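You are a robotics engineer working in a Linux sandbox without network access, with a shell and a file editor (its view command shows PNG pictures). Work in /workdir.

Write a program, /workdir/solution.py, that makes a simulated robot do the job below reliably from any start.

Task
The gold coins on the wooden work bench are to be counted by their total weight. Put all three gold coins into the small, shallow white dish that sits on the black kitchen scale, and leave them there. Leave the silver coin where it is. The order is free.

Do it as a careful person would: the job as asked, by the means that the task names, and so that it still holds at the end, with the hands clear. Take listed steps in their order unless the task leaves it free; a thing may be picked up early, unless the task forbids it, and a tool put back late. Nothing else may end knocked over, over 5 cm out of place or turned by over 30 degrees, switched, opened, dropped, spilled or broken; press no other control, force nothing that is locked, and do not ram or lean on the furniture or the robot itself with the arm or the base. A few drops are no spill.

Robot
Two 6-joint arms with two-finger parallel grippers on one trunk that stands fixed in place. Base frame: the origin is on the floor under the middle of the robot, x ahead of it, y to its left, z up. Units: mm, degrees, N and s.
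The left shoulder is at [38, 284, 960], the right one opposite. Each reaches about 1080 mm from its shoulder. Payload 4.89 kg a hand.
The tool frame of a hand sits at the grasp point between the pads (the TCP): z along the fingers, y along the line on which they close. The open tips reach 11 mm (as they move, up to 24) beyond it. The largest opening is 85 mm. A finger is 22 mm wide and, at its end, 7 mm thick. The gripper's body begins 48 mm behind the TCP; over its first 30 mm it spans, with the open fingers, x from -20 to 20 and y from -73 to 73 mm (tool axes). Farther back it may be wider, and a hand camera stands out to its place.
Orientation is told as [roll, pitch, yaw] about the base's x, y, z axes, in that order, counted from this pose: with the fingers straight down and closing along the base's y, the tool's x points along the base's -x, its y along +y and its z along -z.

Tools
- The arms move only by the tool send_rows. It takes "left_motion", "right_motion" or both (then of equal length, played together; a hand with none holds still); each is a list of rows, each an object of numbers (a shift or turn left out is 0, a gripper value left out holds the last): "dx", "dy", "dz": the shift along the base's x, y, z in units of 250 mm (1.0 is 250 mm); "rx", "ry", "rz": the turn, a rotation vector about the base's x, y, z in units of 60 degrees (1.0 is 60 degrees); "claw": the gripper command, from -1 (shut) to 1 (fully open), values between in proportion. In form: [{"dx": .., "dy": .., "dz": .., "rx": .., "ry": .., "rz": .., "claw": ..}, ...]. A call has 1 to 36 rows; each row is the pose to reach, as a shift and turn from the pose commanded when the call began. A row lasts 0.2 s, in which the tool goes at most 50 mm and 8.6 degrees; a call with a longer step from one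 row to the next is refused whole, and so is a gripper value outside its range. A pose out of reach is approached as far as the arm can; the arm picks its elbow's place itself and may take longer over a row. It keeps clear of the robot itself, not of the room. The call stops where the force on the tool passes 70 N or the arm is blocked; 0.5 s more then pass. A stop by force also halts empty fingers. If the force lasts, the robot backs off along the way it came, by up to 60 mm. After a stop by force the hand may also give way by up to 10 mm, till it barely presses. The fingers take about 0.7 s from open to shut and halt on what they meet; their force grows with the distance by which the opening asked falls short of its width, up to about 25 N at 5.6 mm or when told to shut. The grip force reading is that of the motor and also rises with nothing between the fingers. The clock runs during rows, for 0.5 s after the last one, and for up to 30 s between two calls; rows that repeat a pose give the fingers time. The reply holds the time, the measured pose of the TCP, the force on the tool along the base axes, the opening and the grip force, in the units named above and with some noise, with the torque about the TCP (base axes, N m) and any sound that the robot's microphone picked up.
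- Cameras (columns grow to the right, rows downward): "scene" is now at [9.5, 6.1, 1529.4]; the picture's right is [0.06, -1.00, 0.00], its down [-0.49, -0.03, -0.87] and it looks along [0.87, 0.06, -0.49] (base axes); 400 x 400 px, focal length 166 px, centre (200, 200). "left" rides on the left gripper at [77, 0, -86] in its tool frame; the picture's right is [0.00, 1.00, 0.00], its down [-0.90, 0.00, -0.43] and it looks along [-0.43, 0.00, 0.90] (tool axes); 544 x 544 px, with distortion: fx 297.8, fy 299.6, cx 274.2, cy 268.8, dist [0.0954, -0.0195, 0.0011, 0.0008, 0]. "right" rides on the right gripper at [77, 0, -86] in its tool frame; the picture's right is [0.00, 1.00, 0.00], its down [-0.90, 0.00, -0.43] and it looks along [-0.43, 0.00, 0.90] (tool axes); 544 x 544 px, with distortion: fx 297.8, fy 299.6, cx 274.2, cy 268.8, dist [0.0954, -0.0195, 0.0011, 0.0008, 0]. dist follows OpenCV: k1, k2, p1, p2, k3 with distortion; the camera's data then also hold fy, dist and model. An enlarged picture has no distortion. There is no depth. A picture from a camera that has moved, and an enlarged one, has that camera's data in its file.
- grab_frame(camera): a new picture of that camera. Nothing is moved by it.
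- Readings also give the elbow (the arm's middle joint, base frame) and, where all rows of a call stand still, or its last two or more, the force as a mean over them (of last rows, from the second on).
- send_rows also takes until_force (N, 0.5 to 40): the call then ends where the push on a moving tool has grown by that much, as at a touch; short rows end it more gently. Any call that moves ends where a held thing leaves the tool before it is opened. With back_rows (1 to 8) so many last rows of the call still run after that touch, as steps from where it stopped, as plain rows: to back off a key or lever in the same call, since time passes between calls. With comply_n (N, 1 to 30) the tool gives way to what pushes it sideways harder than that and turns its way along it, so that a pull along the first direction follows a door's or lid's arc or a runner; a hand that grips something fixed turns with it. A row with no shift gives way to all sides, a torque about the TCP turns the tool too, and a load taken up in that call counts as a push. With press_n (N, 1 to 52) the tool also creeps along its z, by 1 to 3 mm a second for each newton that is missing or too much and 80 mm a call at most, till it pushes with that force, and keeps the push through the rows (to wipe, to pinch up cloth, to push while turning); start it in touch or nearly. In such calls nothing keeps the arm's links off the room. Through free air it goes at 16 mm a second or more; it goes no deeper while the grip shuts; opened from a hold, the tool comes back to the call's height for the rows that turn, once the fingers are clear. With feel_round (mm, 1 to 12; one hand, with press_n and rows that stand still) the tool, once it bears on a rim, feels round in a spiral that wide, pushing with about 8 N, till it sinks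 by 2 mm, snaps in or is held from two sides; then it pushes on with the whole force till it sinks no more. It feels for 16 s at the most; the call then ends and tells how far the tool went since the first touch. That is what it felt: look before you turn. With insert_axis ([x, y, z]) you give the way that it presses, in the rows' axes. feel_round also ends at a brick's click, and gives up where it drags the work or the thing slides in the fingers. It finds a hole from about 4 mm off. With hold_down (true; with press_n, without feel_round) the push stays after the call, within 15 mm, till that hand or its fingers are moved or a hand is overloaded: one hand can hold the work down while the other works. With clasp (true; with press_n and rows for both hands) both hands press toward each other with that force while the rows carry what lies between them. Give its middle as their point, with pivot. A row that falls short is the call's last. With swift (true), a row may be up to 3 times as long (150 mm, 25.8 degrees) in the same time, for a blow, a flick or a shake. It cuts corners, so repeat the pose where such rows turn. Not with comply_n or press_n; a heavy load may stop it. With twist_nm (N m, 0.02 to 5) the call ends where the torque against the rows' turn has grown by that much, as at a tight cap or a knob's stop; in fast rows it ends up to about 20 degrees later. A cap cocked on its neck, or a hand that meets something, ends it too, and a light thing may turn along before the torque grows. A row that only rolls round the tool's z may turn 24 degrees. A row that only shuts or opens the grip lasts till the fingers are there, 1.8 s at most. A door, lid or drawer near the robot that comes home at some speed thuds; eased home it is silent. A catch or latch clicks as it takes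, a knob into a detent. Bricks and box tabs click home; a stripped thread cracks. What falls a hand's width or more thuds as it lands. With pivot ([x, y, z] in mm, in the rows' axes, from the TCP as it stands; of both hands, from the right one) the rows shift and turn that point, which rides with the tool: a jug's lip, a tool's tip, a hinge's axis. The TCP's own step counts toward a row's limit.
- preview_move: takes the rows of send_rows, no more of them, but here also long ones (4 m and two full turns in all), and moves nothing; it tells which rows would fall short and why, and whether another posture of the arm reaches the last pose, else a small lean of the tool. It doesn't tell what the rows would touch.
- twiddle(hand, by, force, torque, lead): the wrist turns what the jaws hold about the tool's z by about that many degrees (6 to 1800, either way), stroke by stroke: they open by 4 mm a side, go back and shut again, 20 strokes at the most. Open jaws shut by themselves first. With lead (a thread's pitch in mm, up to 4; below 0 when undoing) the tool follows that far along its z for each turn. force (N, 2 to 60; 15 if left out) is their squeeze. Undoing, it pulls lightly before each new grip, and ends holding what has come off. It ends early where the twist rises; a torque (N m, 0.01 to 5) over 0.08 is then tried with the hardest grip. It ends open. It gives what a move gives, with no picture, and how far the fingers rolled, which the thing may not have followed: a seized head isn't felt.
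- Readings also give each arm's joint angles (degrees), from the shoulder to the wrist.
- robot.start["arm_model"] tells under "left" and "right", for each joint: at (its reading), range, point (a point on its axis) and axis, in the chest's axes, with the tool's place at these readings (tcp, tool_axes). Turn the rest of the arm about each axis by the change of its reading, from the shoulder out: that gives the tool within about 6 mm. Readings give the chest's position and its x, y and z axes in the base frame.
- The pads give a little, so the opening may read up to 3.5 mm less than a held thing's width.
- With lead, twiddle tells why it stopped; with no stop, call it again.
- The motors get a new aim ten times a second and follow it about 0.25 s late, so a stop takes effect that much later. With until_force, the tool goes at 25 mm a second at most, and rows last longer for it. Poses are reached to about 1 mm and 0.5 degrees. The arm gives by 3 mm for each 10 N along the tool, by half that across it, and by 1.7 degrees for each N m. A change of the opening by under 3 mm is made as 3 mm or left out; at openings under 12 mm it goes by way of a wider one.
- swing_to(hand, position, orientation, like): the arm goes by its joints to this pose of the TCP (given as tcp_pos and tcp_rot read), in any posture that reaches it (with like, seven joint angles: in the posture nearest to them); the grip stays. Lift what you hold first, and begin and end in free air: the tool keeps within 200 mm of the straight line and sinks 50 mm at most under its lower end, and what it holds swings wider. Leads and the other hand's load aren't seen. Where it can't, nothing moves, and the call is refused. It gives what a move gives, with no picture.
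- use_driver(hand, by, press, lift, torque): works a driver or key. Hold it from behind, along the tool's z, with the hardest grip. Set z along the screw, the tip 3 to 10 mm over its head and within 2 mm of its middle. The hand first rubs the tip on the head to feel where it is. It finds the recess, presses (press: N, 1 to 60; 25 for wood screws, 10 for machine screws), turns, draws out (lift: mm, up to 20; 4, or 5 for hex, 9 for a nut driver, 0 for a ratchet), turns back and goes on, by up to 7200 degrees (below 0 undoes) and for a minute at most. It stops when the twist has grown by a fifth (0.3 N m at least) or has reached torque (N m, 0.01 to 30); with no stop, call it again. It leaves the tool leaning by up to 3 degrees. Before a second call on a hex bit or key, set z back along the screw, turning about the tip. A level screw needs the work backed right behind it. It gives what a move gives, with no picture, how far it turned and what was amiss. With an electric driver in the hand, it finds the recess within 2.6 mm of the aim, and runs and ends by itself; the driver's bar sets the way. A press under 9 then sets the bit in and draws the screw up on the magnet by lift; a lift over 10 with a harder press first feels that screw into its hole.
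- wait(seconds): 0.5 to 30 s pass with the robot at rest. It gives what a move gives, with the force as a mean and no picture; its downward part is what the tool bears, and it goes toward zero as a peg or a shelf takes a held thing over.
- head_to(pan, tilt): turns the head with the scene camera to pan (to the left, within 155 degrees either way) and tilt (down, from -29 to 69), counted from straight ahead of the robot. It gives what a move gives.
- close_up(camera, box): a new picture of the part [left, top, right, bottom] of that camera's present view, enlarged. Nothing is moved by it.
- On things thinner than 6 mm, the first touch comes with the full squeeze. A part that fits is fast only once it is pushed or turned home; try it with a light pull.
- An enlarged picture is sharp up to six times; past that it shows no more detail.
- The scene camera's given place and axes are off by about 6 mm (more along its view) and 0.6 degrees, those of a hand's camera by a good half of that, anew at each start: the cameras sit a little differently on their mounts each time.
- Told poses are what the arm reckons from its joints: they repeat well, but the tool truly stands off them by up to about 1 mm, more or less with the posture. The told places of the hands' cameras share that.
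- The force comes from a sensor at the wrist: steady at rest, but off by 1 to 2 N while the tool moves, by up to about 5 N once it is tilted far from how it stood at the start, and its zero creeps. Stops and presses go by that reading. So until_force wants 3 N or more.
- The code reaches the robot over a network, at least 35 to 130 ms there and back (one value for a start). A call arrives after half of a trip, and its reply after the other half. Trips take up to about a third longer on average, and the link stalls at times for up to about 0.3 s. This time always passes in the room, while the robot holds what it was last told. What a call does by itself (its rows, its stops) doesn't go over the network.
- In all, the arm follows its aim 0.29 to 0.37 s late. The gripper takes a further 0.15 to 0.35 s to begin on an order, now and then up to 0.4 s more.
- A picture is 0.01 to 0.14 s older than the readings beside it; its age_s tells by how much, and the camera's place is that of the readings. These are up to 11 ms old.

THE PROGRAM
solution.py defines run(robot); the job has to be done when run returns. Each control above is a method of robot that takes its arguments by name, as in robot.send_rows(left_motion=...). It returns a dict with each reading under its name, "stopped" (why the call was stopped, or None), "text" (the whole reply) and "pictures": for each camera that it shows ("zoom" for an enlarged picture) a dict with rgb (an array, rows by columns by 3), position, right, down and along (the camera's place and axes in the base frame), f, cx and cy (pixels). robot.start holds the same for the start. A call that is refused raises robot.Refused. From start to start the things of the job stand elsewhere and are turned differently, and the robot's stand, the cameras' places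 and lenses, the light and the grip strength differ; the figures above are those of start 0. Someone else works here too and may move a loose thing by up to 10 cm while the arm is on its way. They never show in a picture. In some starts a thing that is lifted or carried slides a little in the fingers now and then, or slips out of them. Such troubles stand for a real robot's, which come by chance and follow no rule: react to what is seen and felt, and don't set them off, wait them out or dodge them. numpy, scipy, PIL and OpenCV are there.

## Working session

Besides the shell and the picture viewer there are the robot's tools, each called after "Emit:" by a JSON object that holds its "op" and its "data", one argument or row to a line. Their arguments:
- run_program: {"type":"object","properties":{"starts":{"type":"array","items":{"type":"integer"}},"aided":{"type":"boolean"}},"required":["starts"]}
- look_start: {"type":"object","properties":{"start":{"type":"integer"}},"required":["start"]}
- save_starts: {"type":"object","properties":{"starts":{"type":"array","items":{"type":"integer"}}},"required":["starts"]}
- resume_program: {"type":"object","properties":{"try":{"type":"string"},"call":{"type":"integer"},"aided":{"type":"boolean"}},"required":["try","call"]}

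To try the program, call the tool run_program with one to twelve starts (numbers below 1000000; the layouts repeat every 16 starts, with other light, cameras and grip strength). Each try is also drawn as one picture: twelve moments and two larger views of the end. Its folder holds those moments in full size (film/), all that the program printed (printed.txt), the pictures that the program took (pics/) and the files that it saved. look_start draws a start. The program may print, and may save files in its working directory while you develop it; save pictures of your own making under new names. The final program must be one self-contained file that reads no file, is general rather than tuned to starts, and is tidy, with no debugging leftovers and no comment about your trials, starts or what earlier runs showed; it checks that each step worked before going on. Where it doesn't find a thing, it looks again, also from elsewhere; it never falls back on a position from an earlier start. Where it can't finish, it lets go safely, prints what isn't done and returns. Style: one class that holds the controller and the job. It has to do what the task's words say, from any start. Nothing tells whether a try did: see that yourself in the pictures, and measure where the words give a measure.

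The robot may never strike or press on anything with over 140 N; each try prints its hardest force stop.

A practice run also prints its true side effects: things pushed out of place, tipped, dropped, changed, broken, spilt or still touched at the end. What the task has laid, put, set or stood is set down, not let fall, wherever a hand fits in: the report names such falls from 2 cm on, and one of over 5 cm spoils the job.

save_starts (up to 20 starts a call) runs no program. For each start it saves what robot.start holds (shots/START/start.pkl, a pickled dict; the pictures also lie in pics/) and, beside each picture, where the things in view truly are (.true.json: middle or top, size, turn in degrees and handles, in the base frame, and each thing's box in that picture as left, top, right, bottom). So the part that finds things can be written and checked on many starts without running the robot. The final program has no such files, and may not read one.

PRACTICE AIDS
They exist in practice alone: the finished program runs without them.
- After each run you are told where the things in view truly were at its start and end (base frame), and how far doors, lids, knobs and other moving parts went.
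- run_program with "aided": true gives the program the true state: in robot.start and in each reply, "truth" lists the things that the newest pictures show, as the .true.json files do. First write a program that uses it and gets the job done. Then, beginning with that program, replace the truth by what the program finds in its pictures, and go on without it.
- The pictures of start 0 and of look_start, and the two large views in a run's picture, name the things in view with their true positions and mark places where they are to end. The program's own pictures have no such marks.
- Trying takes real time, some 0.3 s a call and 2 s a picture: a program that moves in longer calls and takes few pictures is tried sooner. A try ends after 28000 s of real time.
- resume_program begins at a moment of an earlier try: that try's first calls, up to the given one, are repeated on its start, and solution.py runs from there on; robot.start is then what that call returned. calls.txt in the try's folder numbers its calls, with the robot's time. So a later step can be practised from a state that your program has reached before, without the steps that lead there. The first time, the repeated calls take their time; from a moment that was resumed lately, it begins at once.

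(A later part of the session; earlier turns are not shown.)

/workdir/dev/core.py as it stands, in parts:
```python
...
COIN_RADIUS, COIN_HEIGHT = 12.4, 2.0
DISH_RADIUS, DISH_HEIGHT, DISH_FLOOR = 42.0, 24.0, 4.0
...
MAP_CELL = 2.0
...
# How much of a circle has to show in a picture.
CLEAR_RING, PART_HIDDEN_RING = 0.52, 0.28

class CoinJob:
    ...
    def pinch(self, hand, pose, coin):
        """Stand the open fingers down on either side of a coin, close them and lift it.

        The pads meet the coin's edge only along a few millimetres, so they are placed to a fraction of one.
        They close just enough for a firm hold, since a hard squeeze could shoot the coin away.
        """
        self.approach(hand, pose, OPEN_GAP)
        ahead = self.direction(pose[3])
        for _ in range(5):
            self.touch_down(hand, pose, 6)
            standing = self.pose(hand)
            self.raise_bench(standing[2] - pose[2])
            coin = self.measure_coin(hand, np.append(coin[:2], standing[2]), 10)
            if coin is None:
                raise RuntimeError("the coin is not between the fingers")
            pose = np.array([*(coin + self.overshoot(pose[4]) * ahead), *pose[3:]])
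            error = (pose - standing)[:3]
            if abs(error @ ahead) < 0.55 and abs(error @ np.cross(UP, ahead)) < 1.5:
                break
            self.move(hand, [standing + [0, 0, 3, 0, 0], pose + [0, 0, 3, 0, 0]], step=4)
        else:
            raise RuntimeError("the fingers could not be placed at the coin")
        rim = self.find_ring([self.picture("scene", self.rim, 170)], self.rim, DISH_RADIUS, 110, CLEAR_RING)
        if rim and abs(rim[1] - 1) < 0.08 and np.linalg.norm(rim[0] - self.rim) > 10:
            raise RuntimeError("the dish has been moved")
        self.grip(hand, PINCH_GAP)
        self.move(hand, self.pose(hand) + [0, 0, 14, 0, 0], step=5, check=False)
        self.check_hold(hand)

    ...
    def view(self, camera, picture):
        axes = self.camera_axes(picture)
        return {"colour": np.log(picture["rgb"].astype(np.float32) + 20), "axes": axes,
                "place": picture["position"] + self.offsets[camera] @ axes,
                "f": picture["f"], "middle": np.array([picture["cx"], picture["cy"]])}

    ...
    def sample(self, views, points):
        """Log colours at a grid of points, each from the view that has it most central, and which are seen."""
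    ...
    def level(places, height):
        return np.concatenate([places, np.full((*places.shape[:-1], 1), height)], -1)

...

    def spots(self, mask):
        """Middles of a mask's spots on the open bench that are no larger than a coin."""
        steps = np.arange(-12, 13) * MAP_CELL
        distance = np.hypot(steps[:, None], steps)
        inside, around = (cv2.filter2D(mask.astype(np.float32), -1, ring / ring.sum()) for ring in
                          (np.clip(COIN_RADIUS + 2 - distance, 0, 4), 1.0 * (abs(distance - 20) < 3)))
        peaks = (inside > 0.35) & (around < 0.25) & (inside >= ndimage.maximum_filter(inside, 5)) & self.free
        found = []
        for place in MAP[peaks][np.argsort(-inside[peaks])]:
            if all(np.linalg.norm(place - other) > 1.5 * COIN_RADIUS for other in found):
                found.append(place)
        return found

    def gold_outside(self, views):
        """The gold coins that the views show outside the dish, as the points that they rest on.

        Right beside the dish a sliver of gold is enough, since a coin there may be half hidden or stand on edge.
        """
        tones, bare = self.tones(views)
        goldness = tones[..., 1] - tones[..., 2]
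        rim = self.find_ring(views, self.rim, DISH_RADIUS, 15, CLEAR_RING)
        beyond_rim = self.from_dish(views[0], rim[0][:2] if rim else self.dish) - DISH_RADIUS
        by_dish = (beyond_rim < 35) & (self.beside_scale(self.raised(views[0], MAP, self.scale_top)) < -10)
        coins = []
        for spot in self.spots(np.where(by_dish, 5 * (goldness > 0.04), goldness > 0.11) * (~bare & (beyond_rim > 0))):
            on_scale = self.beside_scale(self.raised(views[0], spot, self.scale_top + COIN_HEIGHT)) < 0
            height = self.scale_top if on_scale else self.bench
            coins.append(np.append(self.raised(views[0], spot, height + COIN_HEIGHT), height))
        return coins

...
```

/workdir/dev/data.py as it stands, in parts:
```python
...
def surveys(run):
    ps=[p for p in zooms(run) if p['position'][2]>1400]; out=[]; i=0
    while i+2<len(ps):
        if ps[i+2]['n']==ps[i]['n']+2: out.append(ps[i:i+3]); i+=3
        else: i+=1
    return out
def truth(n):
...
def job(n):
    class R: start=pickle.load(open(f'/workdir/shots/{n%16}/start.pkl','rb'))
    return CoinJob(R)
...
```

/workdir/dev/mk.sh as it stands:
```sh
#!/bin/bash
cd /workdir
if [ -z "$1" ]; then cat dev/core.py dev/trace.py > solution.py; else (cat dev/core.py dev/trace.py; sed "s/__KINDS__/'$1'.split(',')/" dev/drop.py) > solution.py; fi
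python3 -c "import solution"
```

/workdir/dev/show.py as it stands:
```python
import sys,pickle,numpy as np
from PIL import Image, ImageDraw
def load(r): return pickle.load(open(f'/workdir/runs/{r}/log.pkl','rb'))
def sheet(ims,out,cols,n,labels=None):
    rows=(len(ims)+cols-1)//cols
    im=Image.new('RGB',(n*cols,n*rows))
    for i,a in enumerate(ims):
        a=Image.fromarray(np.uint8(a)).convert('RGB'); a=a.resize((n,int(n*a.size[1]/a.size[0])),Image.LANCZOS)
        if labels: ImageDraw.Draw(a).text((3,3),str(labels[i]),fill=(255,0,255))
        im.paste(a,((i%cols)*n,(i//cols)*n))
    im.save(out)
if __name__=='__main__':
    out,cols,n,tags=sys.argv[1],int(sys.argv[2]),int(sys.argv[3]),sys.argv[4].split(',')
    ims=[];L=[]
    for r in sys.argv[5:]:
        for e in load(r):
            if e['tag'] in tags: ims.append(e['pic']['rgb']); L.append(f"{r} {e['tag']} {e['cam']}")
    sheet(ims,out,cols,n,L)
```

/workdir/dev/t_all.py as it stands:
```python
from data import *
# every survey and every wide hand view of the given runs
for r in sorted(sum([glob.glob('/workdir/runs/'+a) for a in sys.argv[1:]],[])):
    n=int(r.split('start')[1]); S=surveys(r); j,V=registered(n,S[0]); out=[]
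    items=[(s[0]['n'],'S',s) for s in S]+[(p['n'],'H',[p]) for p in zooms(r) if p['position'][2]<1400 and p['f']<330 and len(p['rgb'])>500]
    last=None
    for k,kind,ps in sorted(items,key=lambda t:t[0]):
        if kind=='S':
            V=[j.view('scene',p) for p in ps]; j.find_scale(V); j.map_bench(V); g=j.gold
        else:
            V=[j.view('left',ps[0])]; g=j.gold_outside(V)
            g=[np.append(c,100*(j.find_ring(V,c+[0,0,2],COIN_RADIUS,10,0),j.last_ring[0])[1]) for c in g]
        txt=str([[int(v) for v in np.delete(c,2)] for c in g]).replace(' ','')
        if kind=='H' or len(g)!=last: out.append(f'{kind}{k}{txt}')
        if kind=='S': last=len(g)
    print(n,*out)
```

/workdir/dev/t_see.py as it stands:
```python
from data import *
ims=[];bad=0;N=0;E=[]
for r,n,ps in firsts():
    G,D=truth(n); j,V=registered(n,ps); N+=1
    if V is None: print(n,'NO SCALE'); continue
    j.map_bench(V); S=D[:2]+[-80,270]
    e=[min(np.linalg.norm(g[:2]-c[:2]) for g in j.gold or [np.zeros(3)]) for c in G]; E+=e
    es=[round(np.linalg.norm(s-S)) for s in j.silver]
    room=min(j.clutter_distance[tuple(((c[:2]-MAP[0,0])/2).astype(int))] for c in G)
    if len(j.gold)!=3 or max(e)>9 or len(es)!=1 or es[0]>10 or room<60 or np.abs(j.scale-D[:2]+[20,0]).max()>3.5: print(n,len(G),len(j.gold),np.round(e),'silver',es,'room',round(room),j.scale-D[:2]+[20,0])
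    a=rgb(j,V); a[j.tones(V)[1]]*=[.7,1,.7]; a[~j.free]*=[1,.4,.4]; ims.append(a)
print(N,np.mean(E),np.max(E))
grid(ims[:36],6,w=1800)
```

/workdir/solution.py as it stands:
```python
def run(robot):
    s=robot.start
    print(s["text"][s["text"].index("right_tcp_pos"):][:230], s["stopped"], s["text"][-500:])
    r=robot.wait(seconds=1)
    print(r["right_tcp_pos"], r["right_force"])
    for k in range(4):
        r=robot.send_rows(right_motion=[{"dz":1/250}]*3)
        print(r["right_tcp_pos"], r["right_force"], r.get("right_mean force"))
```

```bash
cd /workdir && python3 - <<'E'
s=open('dev/core.py').read()
def rep(a,b):
    global s
    assert s.count(a)==1,(s.count(a),a)
    s=s.replace(a,b)
def between(a,b,new):
    global s
    i=s.index(a); k=s.index(b,i); s=s[:i]+new+s[k:]
between('    def spots(self','        found = []','''    def spots(self, mask, weight=1.0):
        """Middles of a mask's coin-sized spots on the open bench; a higher weight lets smaller ones count."""
        steps = np.arange(-12, 13) * MAP_CELL
        distance = np.hypot(steps[:, None], steps)
        inside, around = (cv2.filter2D(mask.astype(np.float32), -1, ring / ring.sum()) for ring in
                          (np.clip(COIN_RADIUS + 2 - distance, 0, 4), 1.0 * (abs(distance - 20) < 3)))
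        peaks = (weight * inside > 0.35) & (around < 0.3) & (inside >= ndimage.maximum_filter(inside, 5)) & self.free
''')
rep('''        coins = []
        for spot in self.spots(np.where(by_dish, 5 * (goldness > 0.04), goldness > 0.11) * (~bare & (beyond_rim > 0))):
''','''        gold = (goldness > np.where(by_dish, 0.04, 0.11)) & ~bare & (beyond_rim > 0)
        coins = []
        for spot in self.spots(gold, np.where(by_dish, 5, 1)):
''')
rep("abs(error @ ahead) < 0.55","abs(error @ ahead) < 0.65")
rep("self.rim, DISH_RADIUS, 110, CLEAR_RING)","self.rim, DISH_RADIUS, 110, WHOLE_RING)")
rep("CLEAR_RING, PART_HIDDEN_RING = 0.52, 0.28","WHOLE_RING, CLEAR_RING, PART_HIDDEN_RING = 0.7, 0.52, 0.28")
open('dev/core.py','w').write(s)
E
cd dev; python3 t_see.py 2>&1 | cut -c1-130 | tail -62 | awk '{printf "%s\n",$0}' | head -70; python3 t_all.py '025_*' '021_start106' '021_start117' '012_*' '013_*' | cut -c1-900
```

```text
29 3 3 [5. 4. 7.] silver [11] room 149 [ 0.83 -1.04]
62 2.555986268111805 8.70691581778808
32 S6[[751,-133],[887,-231],[813,147]] S43[[887,-231],[813,147]] S69[[885,-231]] S95[]
33 S6[[911,-351],[819,-269],[805,67]] S42[[911,-351],[819,-269]] S65[[911,-351]] S88[]
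34 S6[[745,-63],[871,-95],[737,384]] S37[[745,-63],[737,384]] S84[[735,384]] S107[] H111[] H127[] H143[] H158[] H173[] H188[] H209[]
35 S6[[737,-321],[891,-400],[797,53]] S40[[891,-400],[737,-321]] S66[[891,-400]] S89[]
36 S6[[791,-209],[616,-113],[735,267]] S64[[791,-207],[735,269]] S130[[746,91]] H137[] H141[[732,86,57]] H149[[726,95,16]] H153[[732,85,53]] H161[[729,96,14]] H164[[732,84,55]] H168[[733,90,17]] H172[]
37 S6[[857,-223],[729,-47],[755,135]] S65[[857,-223],[755,135]] S129[[857,-223]] S175[]
38 S6[[739,-205],[879,-291],[680,181]] S65[[879,-291],[680,181]] S112[[680,181]] S172[]
39 S6[[741,131],[743,-331],[869,-372]] S64[[743,-331],[741,129]] S89[[741,131]]
40 S6[[682,-233],[716,135],[849,-327]] S65[[682,-233],[847,-327]] S112[[847,-327]] S156[]
41 S6[[729,-239],[709,-153],[668,197]] S92[[709,-153],[729,-239]] S154[[729,-239]] S209[]
106 S6[[753,-211],[899,-263],[849,219]] S36[[753,-211],[899,-263]] S59[[899,-263]] S84[] H89[] H93[[868,124,28]] S111[[863,143]] S132[] H139[] H143[[902,124,33]] S161[[895,145]] S218[] H225[] H228[] H232[] H236[[888,-52,35]] S252[[885,-65]] S313[]
117 S6[[859,-223],[755,133],[731,-47]] S108[[859,-223],[909,-89]] S196[[911,-89]] S299[]
104 S6[[849,-329],[682,-233],[714,135]] S97[[849,-329],[682,-233]] S172[[849,-329]] S213[]
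111 S6[[753,-81],[871,-115],[777,189]] S43[[753,-81],[777,189]] S117[] H124[[924,31,54]] H140[[924,31,54]] S155[[935,-3]] S281[]
114 S6[[745,-63],[871,-95],[739,384]] S129[[739,384],[921,114]] S169[[930,118]] S270[]
116 S6[[787,-211],[614,-115],[735,273]] S37[[787,-211],[735,271]] S61[[787,-211]] H91[[811,46,58]] H95[[799,67,48]] H99[[809,47,45],[806,68,46]] H103[[805,45,55]]
125 S6[[835,-269],[819,-179],[706,205]] S94[[835,-269],[819,-179]] S177[[835,-269]] S232[]
128 S6[[885,-233],[749,-133],[815,149]] S113[[717,265],[869,-209]] S185[[869,-209]] S227[]
```

```bash
cd /workdir && awk 'length>120{print FILENAME": "FNR": "length}' dev/core.py; dev/mk.sh
```

```text
(no output)
```

Emit:
{"op": "run_program", "data": {
  "starts": [208,209,210,211,212,213,214,215,216,217,218,219]
}}

```text
start 208: the program ran to its end; ended at 133 s after 81 calls; force stops 0; side effects: none; picture: runs/026_start208/film.png
truly, at the start (base frame, mm): coin middle [750.0, -134.0, 801.0], turned -146.0 degrees; cake dish top [808.0, 0.0, 822.0], turned -90.0 degrees; coin middle [813.0, 149.0, 801.0], turned 116.0 degrees; coin middle [885.0, -233.0, 801.0], turned 12.0 degrees; coin middle [728.0, 270.0, 801.0], turned -90.0 degrees; kitchen scale tare button middle [702.0, -55.0, 819.0], slid to -0.0 (shut 0.0, open 2.0); sauce dish middle [808.0, 0.0, 830.0], turned -90.0 degrees; kitchen scale middle [788.0, 0.0, 809.0], turned -90.0 degrees
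truly, at the end (base frame, mm): coin middle [806.0, -2.0, 823.0], turned -145.0 degrees; cake dish top [808.0, 0.0, 822.0], turned -90.0 degrees; coin middle [808.0, 2.0, 825.0], turned 115.0 degrees; coin middle [806.0, 2.0, 827.0], turned 12.0 degrees; coin middle [728.0, 270.0, 801.0], turned -90.0 degrees
truly, parts that move: kitchen scale tare button slides from 0 (shut) to 2 (open) mm: -0 at the start, -0 to -0 on the way, -0 at the end; tea spoon drawer slides from 0 (shut) to 328 (open) mm: 0 at the start, 0 to 0 on the way, 0 at the end; cup sealer power switch turns from -10 (shut) to 10 (open) degrees: -10 at the start, -10 to -10 on the way, -10 at the end; cake press lever turns from 0 (shut) to 44 (open) degrees: -0 at the start, -0 to -0 on the way, -0 at the end; clip drawer slides from 0 (shut) to 328 (open) mm: 0 at the start, 0 to 0 on the way, 0 at the end; pastry tool drawer slides from 0 (shut) to 328 (open) mm: 0 at the start, 0 to 0 on the way, 0 at the end; cup sealer lever turns from 0 (shut) to 44 (open) degrees: -0 at the start, -0 to -0 on the way, -0 at the end; sesame mill drawer slides from 0 (shut) to 74 (open) mm: 0 at the start, 0 to 0 on the way, 0 at the end
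[54 s] Set a gold coin down in the dish.
[89 s] Set a gold coin down in the dish.
[129 s] Set a gold coin down in the dish.
[133 s] Done: all three gold coins are in the dish.

start 209: the program ran to its end; ended at 120 s after 77 calls; force stops 0; side effects: none; picture: runs/026_start209/film.png
truly, at the start (base frame, mm): coin middle [819.0, -270.0, 801.0], turned 46.0 degrees; cake dish top [920.0, -71.0, 822.0], turned -90.0 degrees; coin middle [805.0, 67.0, 801.0], turned -95.0 degrees; coin middle [912.0, -351.0, 801.0], turned -70.0 degrees; coin middle [840.0, 199.0, 801.0], turned -90.0 degrees; kitchen scale tare button middle [814.0, -126.0, 819.0], slid to -0.0 (shut 0.0, open 2.0)
truly, at the end (base frame, mm): coin middle [918.0, -69.0, 825.0], turned 56.0 degrees; cake dish top [920.0, -71.0, 822.0], turned -90.0 degrees; coin middle [919.0, -72.0, 823.0], turned -100.0 degrees
truly, parts that move: kitchen scale tare button slides from 0 (shut) to 2 (open) mm: -0 at the start, -0 to -0 on the way, -0 at the end; tea spoon drawer slides from 0 (shut) to 328 (open) mm: 0 at the start, 0 to 0 on the way, 0 at the end; cup sealer power switch turns from -10 (shut) to 10 (open) degrees: -10 at the start, -10 to -10 on the way, -10 at the end; cup sealer lever turns from 0 (shut) to 44 (open) degrees: -0 at the start, -0 to -0 on the way, -0 at the end; pastry tool drawer slides from 0 (shut) to 328 (open) mm: 0 at the start, 0 to 0 on the way, 0 at the end; sesame mill drawer slides from 0 (shut) to 74 (open) mm: 0 at the start, 0 to 0 on the way, 0 at the end; cake press lever turns from 0 (shut) to 44 (open) degrees: -0 at the start, -0 to -0 on the way, -0 at the end; clip drawer slides from 0 (shut) to 328 (open) mm: 0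 at the start, 0 to 0 on the way, 0 at the end
[54 s] Set a gold coin down in the dish.
[84 s] Set a gold coin down in the dish.
[116 s] Set a gold coin down in the dish.
[120 s] Done: all three gold coins are in the dish.

start 210: the program ran to its end; ended at 125 s after 83 calls; force stops 0; side effects: none; picture: runs/026_start210/film.png
truly, at the start (base frame, mm): coin middle [745.0, -63.0, 801.0], turned 89.0 degrees; cake dish top [870.0, 149.0, 822.0], turned -90.0 degrees; coin middle [739.0, 386.0, 801.0], turned -34.0 degrees; coin middle [869.0, -95.0, 801.0], turned 131.0 degrees; coin middle [790.0, 419.0, 801.0], turned -90.0 degrees; kitchen scale tare button middle [764.0, 94.0, 819.0], slid to -0.0 (shut 0.0, open 2.0); kitchen scale middle [850.0, 149.0, 809.0], turned -90.0 degrees; sauce dish middle [870.0, 149.0, 830.0], turned -90.0 degrees; stiff noodle dough bar middle [950.0, 360.0, 821.0], turned -86.0 degrees
truly, at the end (base frame, mm): cake dish top [870.0, 149.0, 822.0], turned -90.0 degrees; coin middle [870.0, 147.0, 827.0], turned -32.0 degrees
truly, parts that move: kitchen scale tare button slides from 0 (shut) to 2 (open) mm: -0 at the start, -0 to -0 on the way, -0 at the end; tea spoon drawer slides from 0 (shut) to 328 (open) mm: 0 at the start, 0 to 0 on the way, 0 at the end; cake press lever turns from 0 (shut) to 44 (open) degrees: -0 at the start, -0 to -0 on the way, -0 at the end; pastry tool drawer slides from 0 (shut) to 328 (open) mm: 0 at the start, 0 to 0 on the way, 0 at the end; cup sealer power switch turns from -10 (shut) to 10 (open) degrees: -10 at the start, -10 to -10 on the way, -10 at the end; cup sealer lever turns from 0 (shut) to 44 (open) degrees: -0 at the start, -0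 to -0 on the way, -0 at the end; sesame mill drawer slides from 0 (shut) to 74 (open) mm: 0 at the start, 0 to 0 on the way, 0 at the end; clip drawer slides from 0 (shut) to 328 (open) mm: 0 at the start, 0 to 0 on the way, 0 at the end
[51 s] Set a gold coin down in the dish.
[82 s] Set a gold coin down in the dish.
[121 s] Set a gold coin down in the dish.
[125 s] Done: all three gold coins are in the dish.

start 211: the program ran to its end; ended at 129 s after 83 calls; force stops 0; side effects: none; picture: runs/026_start211/film.png
truly, at the start (base frame, mm): coin middle [735.0, -321.0, 801.0], turned 19.0 degrees; cake dish top [870.0, -139.0, 822.0], turned -90.0 degrees; coin middle [797.0, 56.0, 801.0], turned -157.0 degrees; coin middle [890.0, -402.0, 801.0], turned -98.0 degrees
truly, at the end (base frame, mm): coin middle [868.0, -137.0, 825.0], turned 18.0 degrees; cake dish top [870.0, -139.0, 822.0], turned -90.0 degrees; coin middle [868.0, -140.0, 823.0], turned 168.0 degrees; coin middle [868.0, -138.0, 827.0], turned -99.0 degrees
truly, parts that move: kitchen scale tare button slides from 0 (shut) to 2 (open) mm: -0 at the start, -0 to -0 on the way, -0 at the end; cup sealer power switch turns from -10 (shut) to 10 (open) degrees: -10 at the start, -10 to -10 on the way, -10 at the end; tea spoon drawer slides from 0 (shut) to 328 (open) mm: 0 at the start, 0 to 0 on the way, 0 at the end; cup sealer lever turns from 0 (shut) to 44 (open) degrees: -0 at the start, -0 to -0 on the way, -0 at the end; clip drawer slides from 0 (shut) to 328 (open) mm: 0 at the start, 0 to 0 on the way, 0 at the end; cake press lever turns from 0 (shut) to 44 (open) degrees: -0 at the start, -0 to -0 on the way, -0 at the end; pastry tool drawer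 slides from 0 (shut) to 328 (open) mm: 0 at the start, 0 to 0 on the way, 0 at the end; sesame mill drawer slides from 0 (shut) to 74 (open) mm: 0 at the start, 0 to 0 on the way, 0 at the end
[52 s] Set a gold coin down in the dish.
[94 s] Set a gold coin down in the dish.
[125 s] Set a gold coin down in the dish.
[129 s] Done: all three gold coins are in the dish.

start 212: the program ran to its end; ended at 120 s after 80 calls; force stops 0; side effects: none; picture: runs/026_start212/film.png
truly, at the start (base frame, mm): coin middle [613.0, -113.0, 801.0], turned 10.0 degrees; cake dish top [752.0, 50.0, 822.0], turned -90.0 degrees; coin middle [736.0, 271.0, 801.0], turned -165.0 degrees; coin middle [786.0, -209.0, 801.0], turned 67.0 degrees; coin middle [672.0, 320.0, 801.0], turned -90.0 degrees; kitchen scale tare button middle [646.0, -5.0, 819.0], slid to -0.0 (shut 0.0, open 2.0); sauce dish middle [752.0, 50.0, 830.0], turned -90.0 degrees; kitchen scale middle [732.0, 50.0, 809.0], turned -90.0 degrees; takeaway cup middle [930.0, -340.0, 848.0], turned -90.0 degrees; takeaway cup middle [930.0, -440.0, 848.0], turned -90.0 degrees
truly, at the end (base frame, mm): coin middle [752.0, 53.0, 823.0], turned 9.0 degrees; cake dish top [752.0, 50.0, 822.0], turned -90.0 degrees; coin middle [751.0, 48.0, 825.0], turned -166.0 degrees; coin middle [751.0, 52.0, 827.0], turned 68.0 degrees; coin middle [672.0, 320.0, 801.0], turned -90.0 degrees
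truly, parts that move: kitchen scale tare button slides from 0 (shut) to 2 (open) mm: -0 at the start, -0 to -0 on the way, -0 at the end; tea spoon drawer slides from 0 (shut) to 328 (open) mm: 0 at the start, 0 to 0 on the way, 0 at the end; cup sealer power switch turns from -10 (shut) to 10 (open) degrees: -10 at the start, -10 to -10 on the way, -10 at the end; cake press lever turns from 0 (shut) to 44 (open) degrees: -0 at the start, -0 to -0 on the way, -0 at the end; pastry tool drawer slides from 0 (shut) to 328 (open) mm: 0 at the start, 0 to 0 on the way, 0 at the end; clip drawer slides from 0 (shut) to 328 (open) mm: 0 at the start, 0 to 0 on the way, 0 at the end; noodle press crank turns from 0 (shut) to 360 (open) degrees: 0 at the start, 0 to 0 on the way, 0 at the end; cup sealer lever turns from 0 (shut) to 44 (open) degrees: -0 at the start, -0 to -0 on the way, -0 at the end
[46 s] Set a gold coin down in the dish.
[86 s] Set a gold coin down in the dish.
[116 s] Set a gold coin down in the dish.
[120 s] Done: all three gold coins are in the dish.

start 213: the program ran to its end; ended at 135 s after 89 calls; force stops 0; side effects: none; picture: runs/026_start213/film.png
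truly, at the start (base frame, mm): coin middle [731.0, -49.0, 801.0], turned 149.0 degrees; cake dish top [920.0, 7.0, 822.0], turned -90.0 degrees; coin middle [754.0, 133.0, 801.0], turned -126.0 degrees; coin middle [860.0, -223.0, 801.0], turned -100.0 degrees; coin middle [840.0, 277.0, 801.0], turned -90.0 degrees
truly, at the end (base frame, mm): coin middle [919.0, 10.0, 823.0], turned 161.0 degrees; cake dish top [920.0, 7.0, 822.0], turned -90.0 degrees; coin middle [919.0, 6.0, 825.0], turned -146.0 degrees; coin middle [919.0, 8.0, 827.0], turned -74.0 degrees
truly, parts that move: air conditioner panel colder button slides from 0 (shut) to 3 (open) mm: -0 at the start, -0 to -0 on the way, -0 at the end; air conditioner panel power button slides from 0 (shut) to 3 (open) mm: -0 at the start, -0 to -0 on the way, -0 at the end; air conditioner panel warmer button slides from 0 (shut) to 3 (open) mm: -0 at the start, -0 to -0 on the way, -0 at the end; kitchen scale tare button slides from 0 (shut) to 2 (open) mm: -0 at the start, -0 to -0 on the way, -0 at the end; tea spoon drawer slides from 0 (shut) to 328 (open) mm: 0 at the start, 0 to 0 on the way, 0 at the end; cup sealer power switch turns from -10 (shut) to 10 (open) degrees: -10 at the start, -10 to -10 on the way, -10 at the end; cake press lever turns from 0 (shut) to 44 (open) degrees: -0 at the start, -0 to -0 on the way, -0 at the end; cup sealer lever turns from 0 (shut) to 44 (open) degrees: -0 at the start, -0 to -0 on the way, -0 at the end
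[55 s] Set a gold coin down in the dish.
[92 s] Set a gold coin down in the dish.
[130 s] Set a gold coin down in the dish.
[135 s] Done: all three gold coins are in the dish.

start 214: the program ran to its end; ended at 123 s after 77 calls; force stops 0; side effects: none; picture: runs/026_start214/film.png
truly, at the start (base frame, mm): coin middle [738.0, -205.0, 801.0], turned 35.0 degrees; cake dish top [870.0, -27.0, 822.0], turned -90.0 degrees; coin middle [682.0, 182.0, 801.0], turned 172.0 degrees; coin middle [875.0, -288.0, 801.0], turned -108.0 degrees; coin middle [790.0, 243.0, 801.0], turned -90.0 degrees; kitchen scale tare button middle [764.0, -82.0, 819.0], slid to -0.0 (shut 0.0, open 2.0); kitchen scale middle [850.0, -27.0, 809.0], turned -90.0 degrees; sauce dish middle [870.0, -27.0, 830.0], turned -90.0 degrees; takeaway cup middle [980.0, -340.0, 848.0], turned -90.0 degrees; takeaway cup middle [980.0, -440.0, 848.0], turned -90.0 degrees
truly, at the end (base frame, mm): cake dish top [870.0, -27.0, 822.0], turned -90.0 degrees; coin middle [868.0, -29.0, 827.0], turned 163.0 degrees
truly, parts that move: kitchen scale tare button slides from 0 (shut) to 2 (open) mm: -0 at the start, -0 to -0 on the way, -0 at the end; tea spoon drawer slides from 0 (shut) to 328 (open) mm: 0 at the start, 0 to 0 on the way, 0 at the end; cup sealer power switch turns from -10 (shut) to 10 (open) degrees: -10 at the start, -10 to -10 on the way, -10 at the end; cake press lever turns from 0 (shut) to 44 (open) degrees: -0 at the start, -0 to -0 on the way, -0 at the end; cup sealer lever turns from 0 (shut) to 44 (open) degrees: -0 at the start, -0 to -0 on the way, -0 at the end; clip drawer slides from 0 (shut) to 328 (open) mm: 0 at the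 start, 0 to 0 on the way, 0 at the end; sesame mill drawer slides from 0 (shut) to 74 (open) mm: 0 at the start, 0 to 0 on the way, 0 at the end; pastry tool drawer slides from 0 (shut) to 328 (open) mm: 0 at the start, 0 to 0 on the way, 0 at the end
[48 s] Set a gold coin down in the dish.
[80 s] Set a gold coin down in the dish.
[118 s] Set a gold coin down in the dish.
[123 s] Done: all three gold coins are in the dish.

start 215: the program ran to its end; ended at 127 s after 86 calls; force stops 0; side effects: none; picture: runs/026_start215/film.png
truly, at the start (base frame, mm): coin middle [743.0, -332.0, 801.0], turned 74.0 degrees; cake dish top [920.0, -99.0, 822.0], turned -90.0 degrees; coin middle [739.0, 131.0, 801.0], turned 50.0 degrees; coin middle [868.0, -373.0, 801.0], turned -78.0 degrees; kitchen scale tare button middle [814.0, -154.0, 819.0], slid to -0.0 (shut 0.0, open 2.0)
truly, at the end (base frame, mm): coin middle [919.0, -97.0, 825.0], turned 85.0 degrees; cake dish top [920.0, -99.0, 822.0], turned -90.0 degrees; coin middle [918.0, -98.0, 827.0], turned 16.0 degrees; coin middle [919.0, -97.0, 823.0], turned -63.0 degrees
truly, parts that move: kitchen scale tare button slides from 0 (shut) to 2 (open) mm: -0 at the start, -0 to -0 on the way, -0 at the end; tea spoon drawer slides from 0 (shut) to 328 (open) mm: 0 at the start, 0 to 0 on the way, 0 at the end; cup sealer power switch turns from -10 (shut) to 10 (open) degrees: -10 at the start, -10 to -10 on the way, -10 at the end; cup sealer lever turns from 0 (shut) to 44 (open) degrees: -0 at the start, -0 to -0 on the way, -0 at the end; cake press lever turns from 0 (shut) to 44 (open) degrees: -0 at the start, -0 to -0 on the way, -0 at the end; clip drawer slides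 from 0 (shut) to 328 (open) mm: 0 at the start, 0 to 0 on the way, 0 at the end; sesame mill drawer slides from 0 (shut) to 74 (open) mm: 0 at the start, 0 to 0 on the way, 0 at the end; pastry tool drawer slides from 0 (shut) to 328 (open) mm: 0 at the start, 0 to 0 on the way, 0 at the end
[47 s] Set a gold coin down in the dish.
[80 s] Set a gold coin down in the dish.
[122 s] Set a gold coin down in the dish.
[127 s] Done: all three gold coins are in the dish.

start 216: the program ran to its end; ended at 122 s after 80 calls; force stops 0; side effects: none; picture: runs/026_start216/film.png
truly, at the start (base frame, mm): coin middle [680.0, -232.0, 801.0], turned 164.0 degrees; cake dish top [870.0, 17.0, 822.0], turned -90.0 degrees; coin middle [714.0, 136.0, 801.0], turned -113.0 degrees; coin middle [847.0, -326.0, 801.0], turned 124.0 degrees; coin middle [790.0, 287.0, 801.0], turned -90.0 degrees
truly, at the end (base frame, mm): cake dish top [870.0, 17.0, 822.0], turned -90.0 degrees; coin middle [868.0, 15.0, 823.0], turned -113.0 degrees
truly, parts that move: tea spoon drawer slides from 0 (shut) to 328 (open) mm: 0 at the start, 0 to 0 on the way, 0 at the end; cup sealer power switch turns from -10 (shut) to 10 (open) degrees: -10 at the start, -10 to -10 on the way, -10 at the end; cup sealer lever turns from 0 (shut) to 44 (open) degrees: -0 at the start, -0 to -0 on the way, -0 at the end; cake press lever turns from 0 (shut) to 44 (open) degrees: -0 at the start, -0 to -0 on the way, -0 at the end; sesame mill drawer slides from 0 (shut) to 74 (open) mm: 0 at the start, 0 to 0 on the way, 0 at the end; kitchen scale tare button slides from 0 (shut) to 2 (open) mm: -0 at the start, -0 to -0 on the way, -0 at the end; pastry tool drawer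 slides from 0 (shut) to 328 (open) mm: 0 at the start, 0 to 0 on the way, 0 at the end; clip drawer slides from 0 (shut) to 328 (open) mm: 0 at the start, 0 to 0 on the way, 0 at the end
[48 s] Set a gold coin down in the dish.
[85 s] Set a gold coin down in the dish.
[118 s] Set a gold coin down in the dish.
[122 s] Done: all three gold coins are in the dish.

start 217: the program ran to its end; ended at 125 s after 80 calls; force stops 0; side effects: none; picture: runs/026_start217/film.png
truly, at the start (base frame, mm): coin middle [712.0, -153.0, 801.0], turned -109.0 degrees; cake dish top [798.0, 50.0, 822.0], turned -90.0 degrees; coin middle [666.0, 196.0, 801.0], turned -71.0 degrees; coin middle [734.0, -239.0, 801.0], turned -21.0 degrees; coin middle [718.0, 320.0, 801.0], turned -90.0 degrees; kitchen scale tare button middle [692.0, -5.0, 819.0], slid to -0.0 (shut 0.0, open 2.0); sauce dish middle [798.0, 50.0, 830.0], turned -90.0 degrees; kitchen scale middle [778.0, 50.0, 809.0], turned -90.0 degrees
truly, at the end (base frame, mm): coin middle [797.0, 51.0, 825.0], turned -109.0 degrees; cake dish top [798.0, 50.0, 822.0], turned -90.0 degrees; coin middle [796.0, 49.0, 823.0], turned -70.0 degrees; coin middle [718.0, 320.0, 801.0], turned -90.0 degrees
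truly, parts that move: kitchen scale tare button slides from 0 (shut) to 2 (open) mm: -0 at the start, -0 to -0 on the way, -0 at the end; tea spoon drawer slides from 0 (shut) to 328 (open) mm: 0 at the start, 0 to 0 on the way, 0 at the end; cup sealer power switch turns from -10 (shut) to 10 (open) degrees: -10 at the start, -10 to -10 on the way, -10 at the end; pastry tool drawer slides from 0 (shut) to 328 (open) mm: 0 at the start, 0 to 0 on the way, 0 at the end; cake press lever turns from 0 (shut) to 44 (open) degrees: -0 at the start, -0 to -0 on the way, -0 at the end; clip drawer slides from 0 (shut) to 328 (open) mm: 0 at the start, 0 to 0 on the way, 0 at the end
[48 s] Set a gold coin down in the dish.
[85 s] Set a gold coin down in the dish.
[120 s] Set a gold coin down in the dish.
[124 s] Done: all three gold coins are in the dish.

start 218: the program ran to its end; ended at 152 s after 86 calls; force stops 0; side effects: none; picture: runs/026_start218/film.png
truly, at the start (base frame, mm): coin middle [751.0, -210.0, 801.0], turned -78.0 degrees; cake dish top [920.0, 38.0, 822.0], turned -90.0 degrees; coin middle [850.0, 221.0, 801.0], turned -113.0 degrees; coin middle [896.0, -262.0, 801.0], turned -165.0 degrees; kitchen scale tare button middle [814.0, -17.0, 819.0], slid to -0.0 (shut 0.0, open 2.0)
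truly, at the end (base frame, mm): coin middle [918.0, 39.0, 825.0], turned -47.0 degrees; cake dish top [920.0, 38.0, 822.0], turned -90.0 degrees; coin middle [919.0, 36.0, 823.0], turned -122.0 degrees; coin middle [930.0, 45.0, 827.0], turned 176.0 degrees
truly, parts that move: kitchen scale tare button slides from 0 (shut) to 2 (open) mm: -0 at the start, -0 to -0 on the way, -0 at the end; tea spoon drawer slides from 0 (shut) to 328 (open) mm: 0 at the start, 0 to 0 on the way, 0 at the end; cup sealer power switch turns from -10 (shut) to 10 (open) degrees: -10 at the start, -10 to -10 on the way, -10 at the end; cake press lever turns from 0 (shut) to 44 (open) degrees: -0 at the start, -0 to -0 on the way, -0 at the end; pastry tool drawer slides from 0 (shut) to 328 (open) mm: 0 at the start, 0 to 0 on the way, 0 at the end; noodle press crank turns from 0 (shut) to 360 (open) degrees: 0 at the start, 0 to 0 on the way, 0 at the end; clip drawer slides from 0 (shut) to 328 (open) mm: 0 at the start, 0 to 0 on the way, 0 at the end; cup sealer lever turns from 0 (shut) to 44 (open) degrees: -0 at the start, -0 to -0 on the way, -0 at the end
[46 s] Set a gold coin down in the dish.
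[82 s] Set a gold coin down in the dish.
[110 s] Setback: the coin slipped out of the fingers
[152 s] Done: all three gold coins are in the dish.

start 219: the program ran to its end; ended at 125 s after 80 calls; force stops 0; side effects: none; picture: runs/026_start219/film.png
truly, at the start (base frame, mm): coin middle [896.0, 3.0, 801.0], turned -39.0 degrees; cake dish top [920.0, 153.0, 822.0], turned -90.0 degrees; coin middle [723.0, 256.0, 801.0], turned -86.0 degrees; coin middle [913.0, -191.0, 801.0], turned 71.0 degrees; kitchen scale tare button middle [814.0, 98.0, 819.0], slid to -0.0 (shut 0.0, open 2.0); kitchen scale middle [900.0, 153.0, 809.0], turned -90.0 degrees; sauce dish middle [920.0, 153.0, 830.0], turned -90.0 degrees
truly, at the end (base frame, mm): cake dish top [920.0, 153.0, 822.0], turned -90.0 degrees; coin middle [919.0, 152.0, 825.0], turned -87.0 degrees; coin middle [918.0, 153.0, 827.0], turned 116.0 degrees
truly, parts that move: kitchen scale tare button slides from 0 (shut) to 2 (open) mm: -0 at the start, -0 to -0 on the way, -0 at the end; tea spoon drawer slides from 0 (shut) to 328 (open) mm: 0 at the start, 0 to 0 on the way, 0 at the end; cake press lever turns from 0 (shut) to 44 (open) degrees: -0 at the start, -0 to -0 on the way, -0 at the end; cup sealer power switch turns from -10 (shut) to 10 (open) degrees: -10 at the start, -10 to -10 on the way, -10 at the end; pastry tool drawer slides from 0 (shut) to 328 (open) mm: 0 at the start, 0 to 0 on the way, 0 at the end; cup sealer lever turns from 0 (shut) to 44 (open) degrees: -0 at the start, -0 to -0 on the way, -0 at the end; sesame mill drawer slides from 0 (shut) to 74 (open) mm: 0 at the start, 0 to 0 on the way, 0 at the end; clip drawer slides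 from 0 (shut) to 328 (open) mm: 0 at the start, 0 to 0 on the way, 0 at the end
[48 s] Set a gold coin down in the dish.
[81 s] Set a gold coin down in the dish.
[120 s] Set a gold coin down in the dish.
[125 s] Done: all three gold coins are in the dish.
```

```bash
cd /workdir && cat > dev/ends.py <<'E'
from data import *
from PIL import ImageDraw
tiles=[]
for r in sorted(glob.glob('/workdir/runs/'+sys.argv[1])):
    n=int(r.split('start')[1]); S=surveys(r); G,D=truth(n); j=job(n)
    xs=D[0]+np.arange(110,-170,-.8); ys=D[1]+np.arange(320,-110,-.8)
    P=np.stack(np.meshgrid(xs,ys,indexing='ij'),-1)
    a=np.exp(j.sample([j.view('scene',p) for p in S[-1]],j.level(P,818.))[0])-20
    I=Image.fromarray(np.uint8(np.clip(a,0,255))).resize((400,260),Image.LANCZOS); ImageDraw.Draw(I).text((4,4),str(n),fill=(255,0,255)); tiles.append(np.array(I))
tiles+=[tiles[0]*0]*(-len(tiles)%4)
Image.fromarray(np.vstack([np.hstack(tiles[i:i+4]) for i in range(0,len(tiles),4)])).save('/tmp/a.png')
E
cd dev && python3 ends.py '026_*'; cd ..; grep -h "calib" runs/026*/notes.txt | awk '{print $NF}' | sort | tr '\n' ' '; echo; grep -h -m1 survey runs/026*/notes.txt | awk '{print $4}' | tr '\n' ' '; echo; grep -h "grip 19" runs/026*/notes.txt | awk '{print $5}' | sort | uniq -c | tr '\n' ';'; echo; grep -h "r42.0 s25" runs/026*/notes.txt | sed 's/.*s25 \[//; s/\].*//' | sort | head -5; grep -h "r12.4" runs/026*/notes.txt | sed 's/.*s[12]0 \[//; s/\].*//' | sort | head -5;  grep -h "r42.0 s1[01]0" runs/026*/notes.txt | sed 's/.*s1[01]0 \[//; s/\].*//' | sort | head -5
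```

```text
0.18 0.21 0.21 0.21 0.22 0.23 0.23 0.23 0.23 0.24 0.24 0.24 0.24 0.24 0.24 0.25 0.25 0.26 0.28 0.29 0.29 0.29 0.29 0.31 
800.1 799.5 802.3 799.9 799.1 800.2 799.3 799.3 797.3 798.9 798.8 800.0 
      3 24.7;     21 24.8;      3 24.9;      9 25.0;
0.57 0.86 1.  
0.59 0.79 0.99
0.59 0.82 1.  
0.6  0.79 1.  
0.61 0.78 1.  
0.68 1.   1.  
0.75 0.97 0.99
0.75 0.99 0.99
0.77 0.99 1.  
0.78 0.99 1.  
0.57 0.71 1.  
0.59 0.62 1.1 
0.63 0.71 1.02
0.65 0.69 1.02
0.7  0.71 1.01
```

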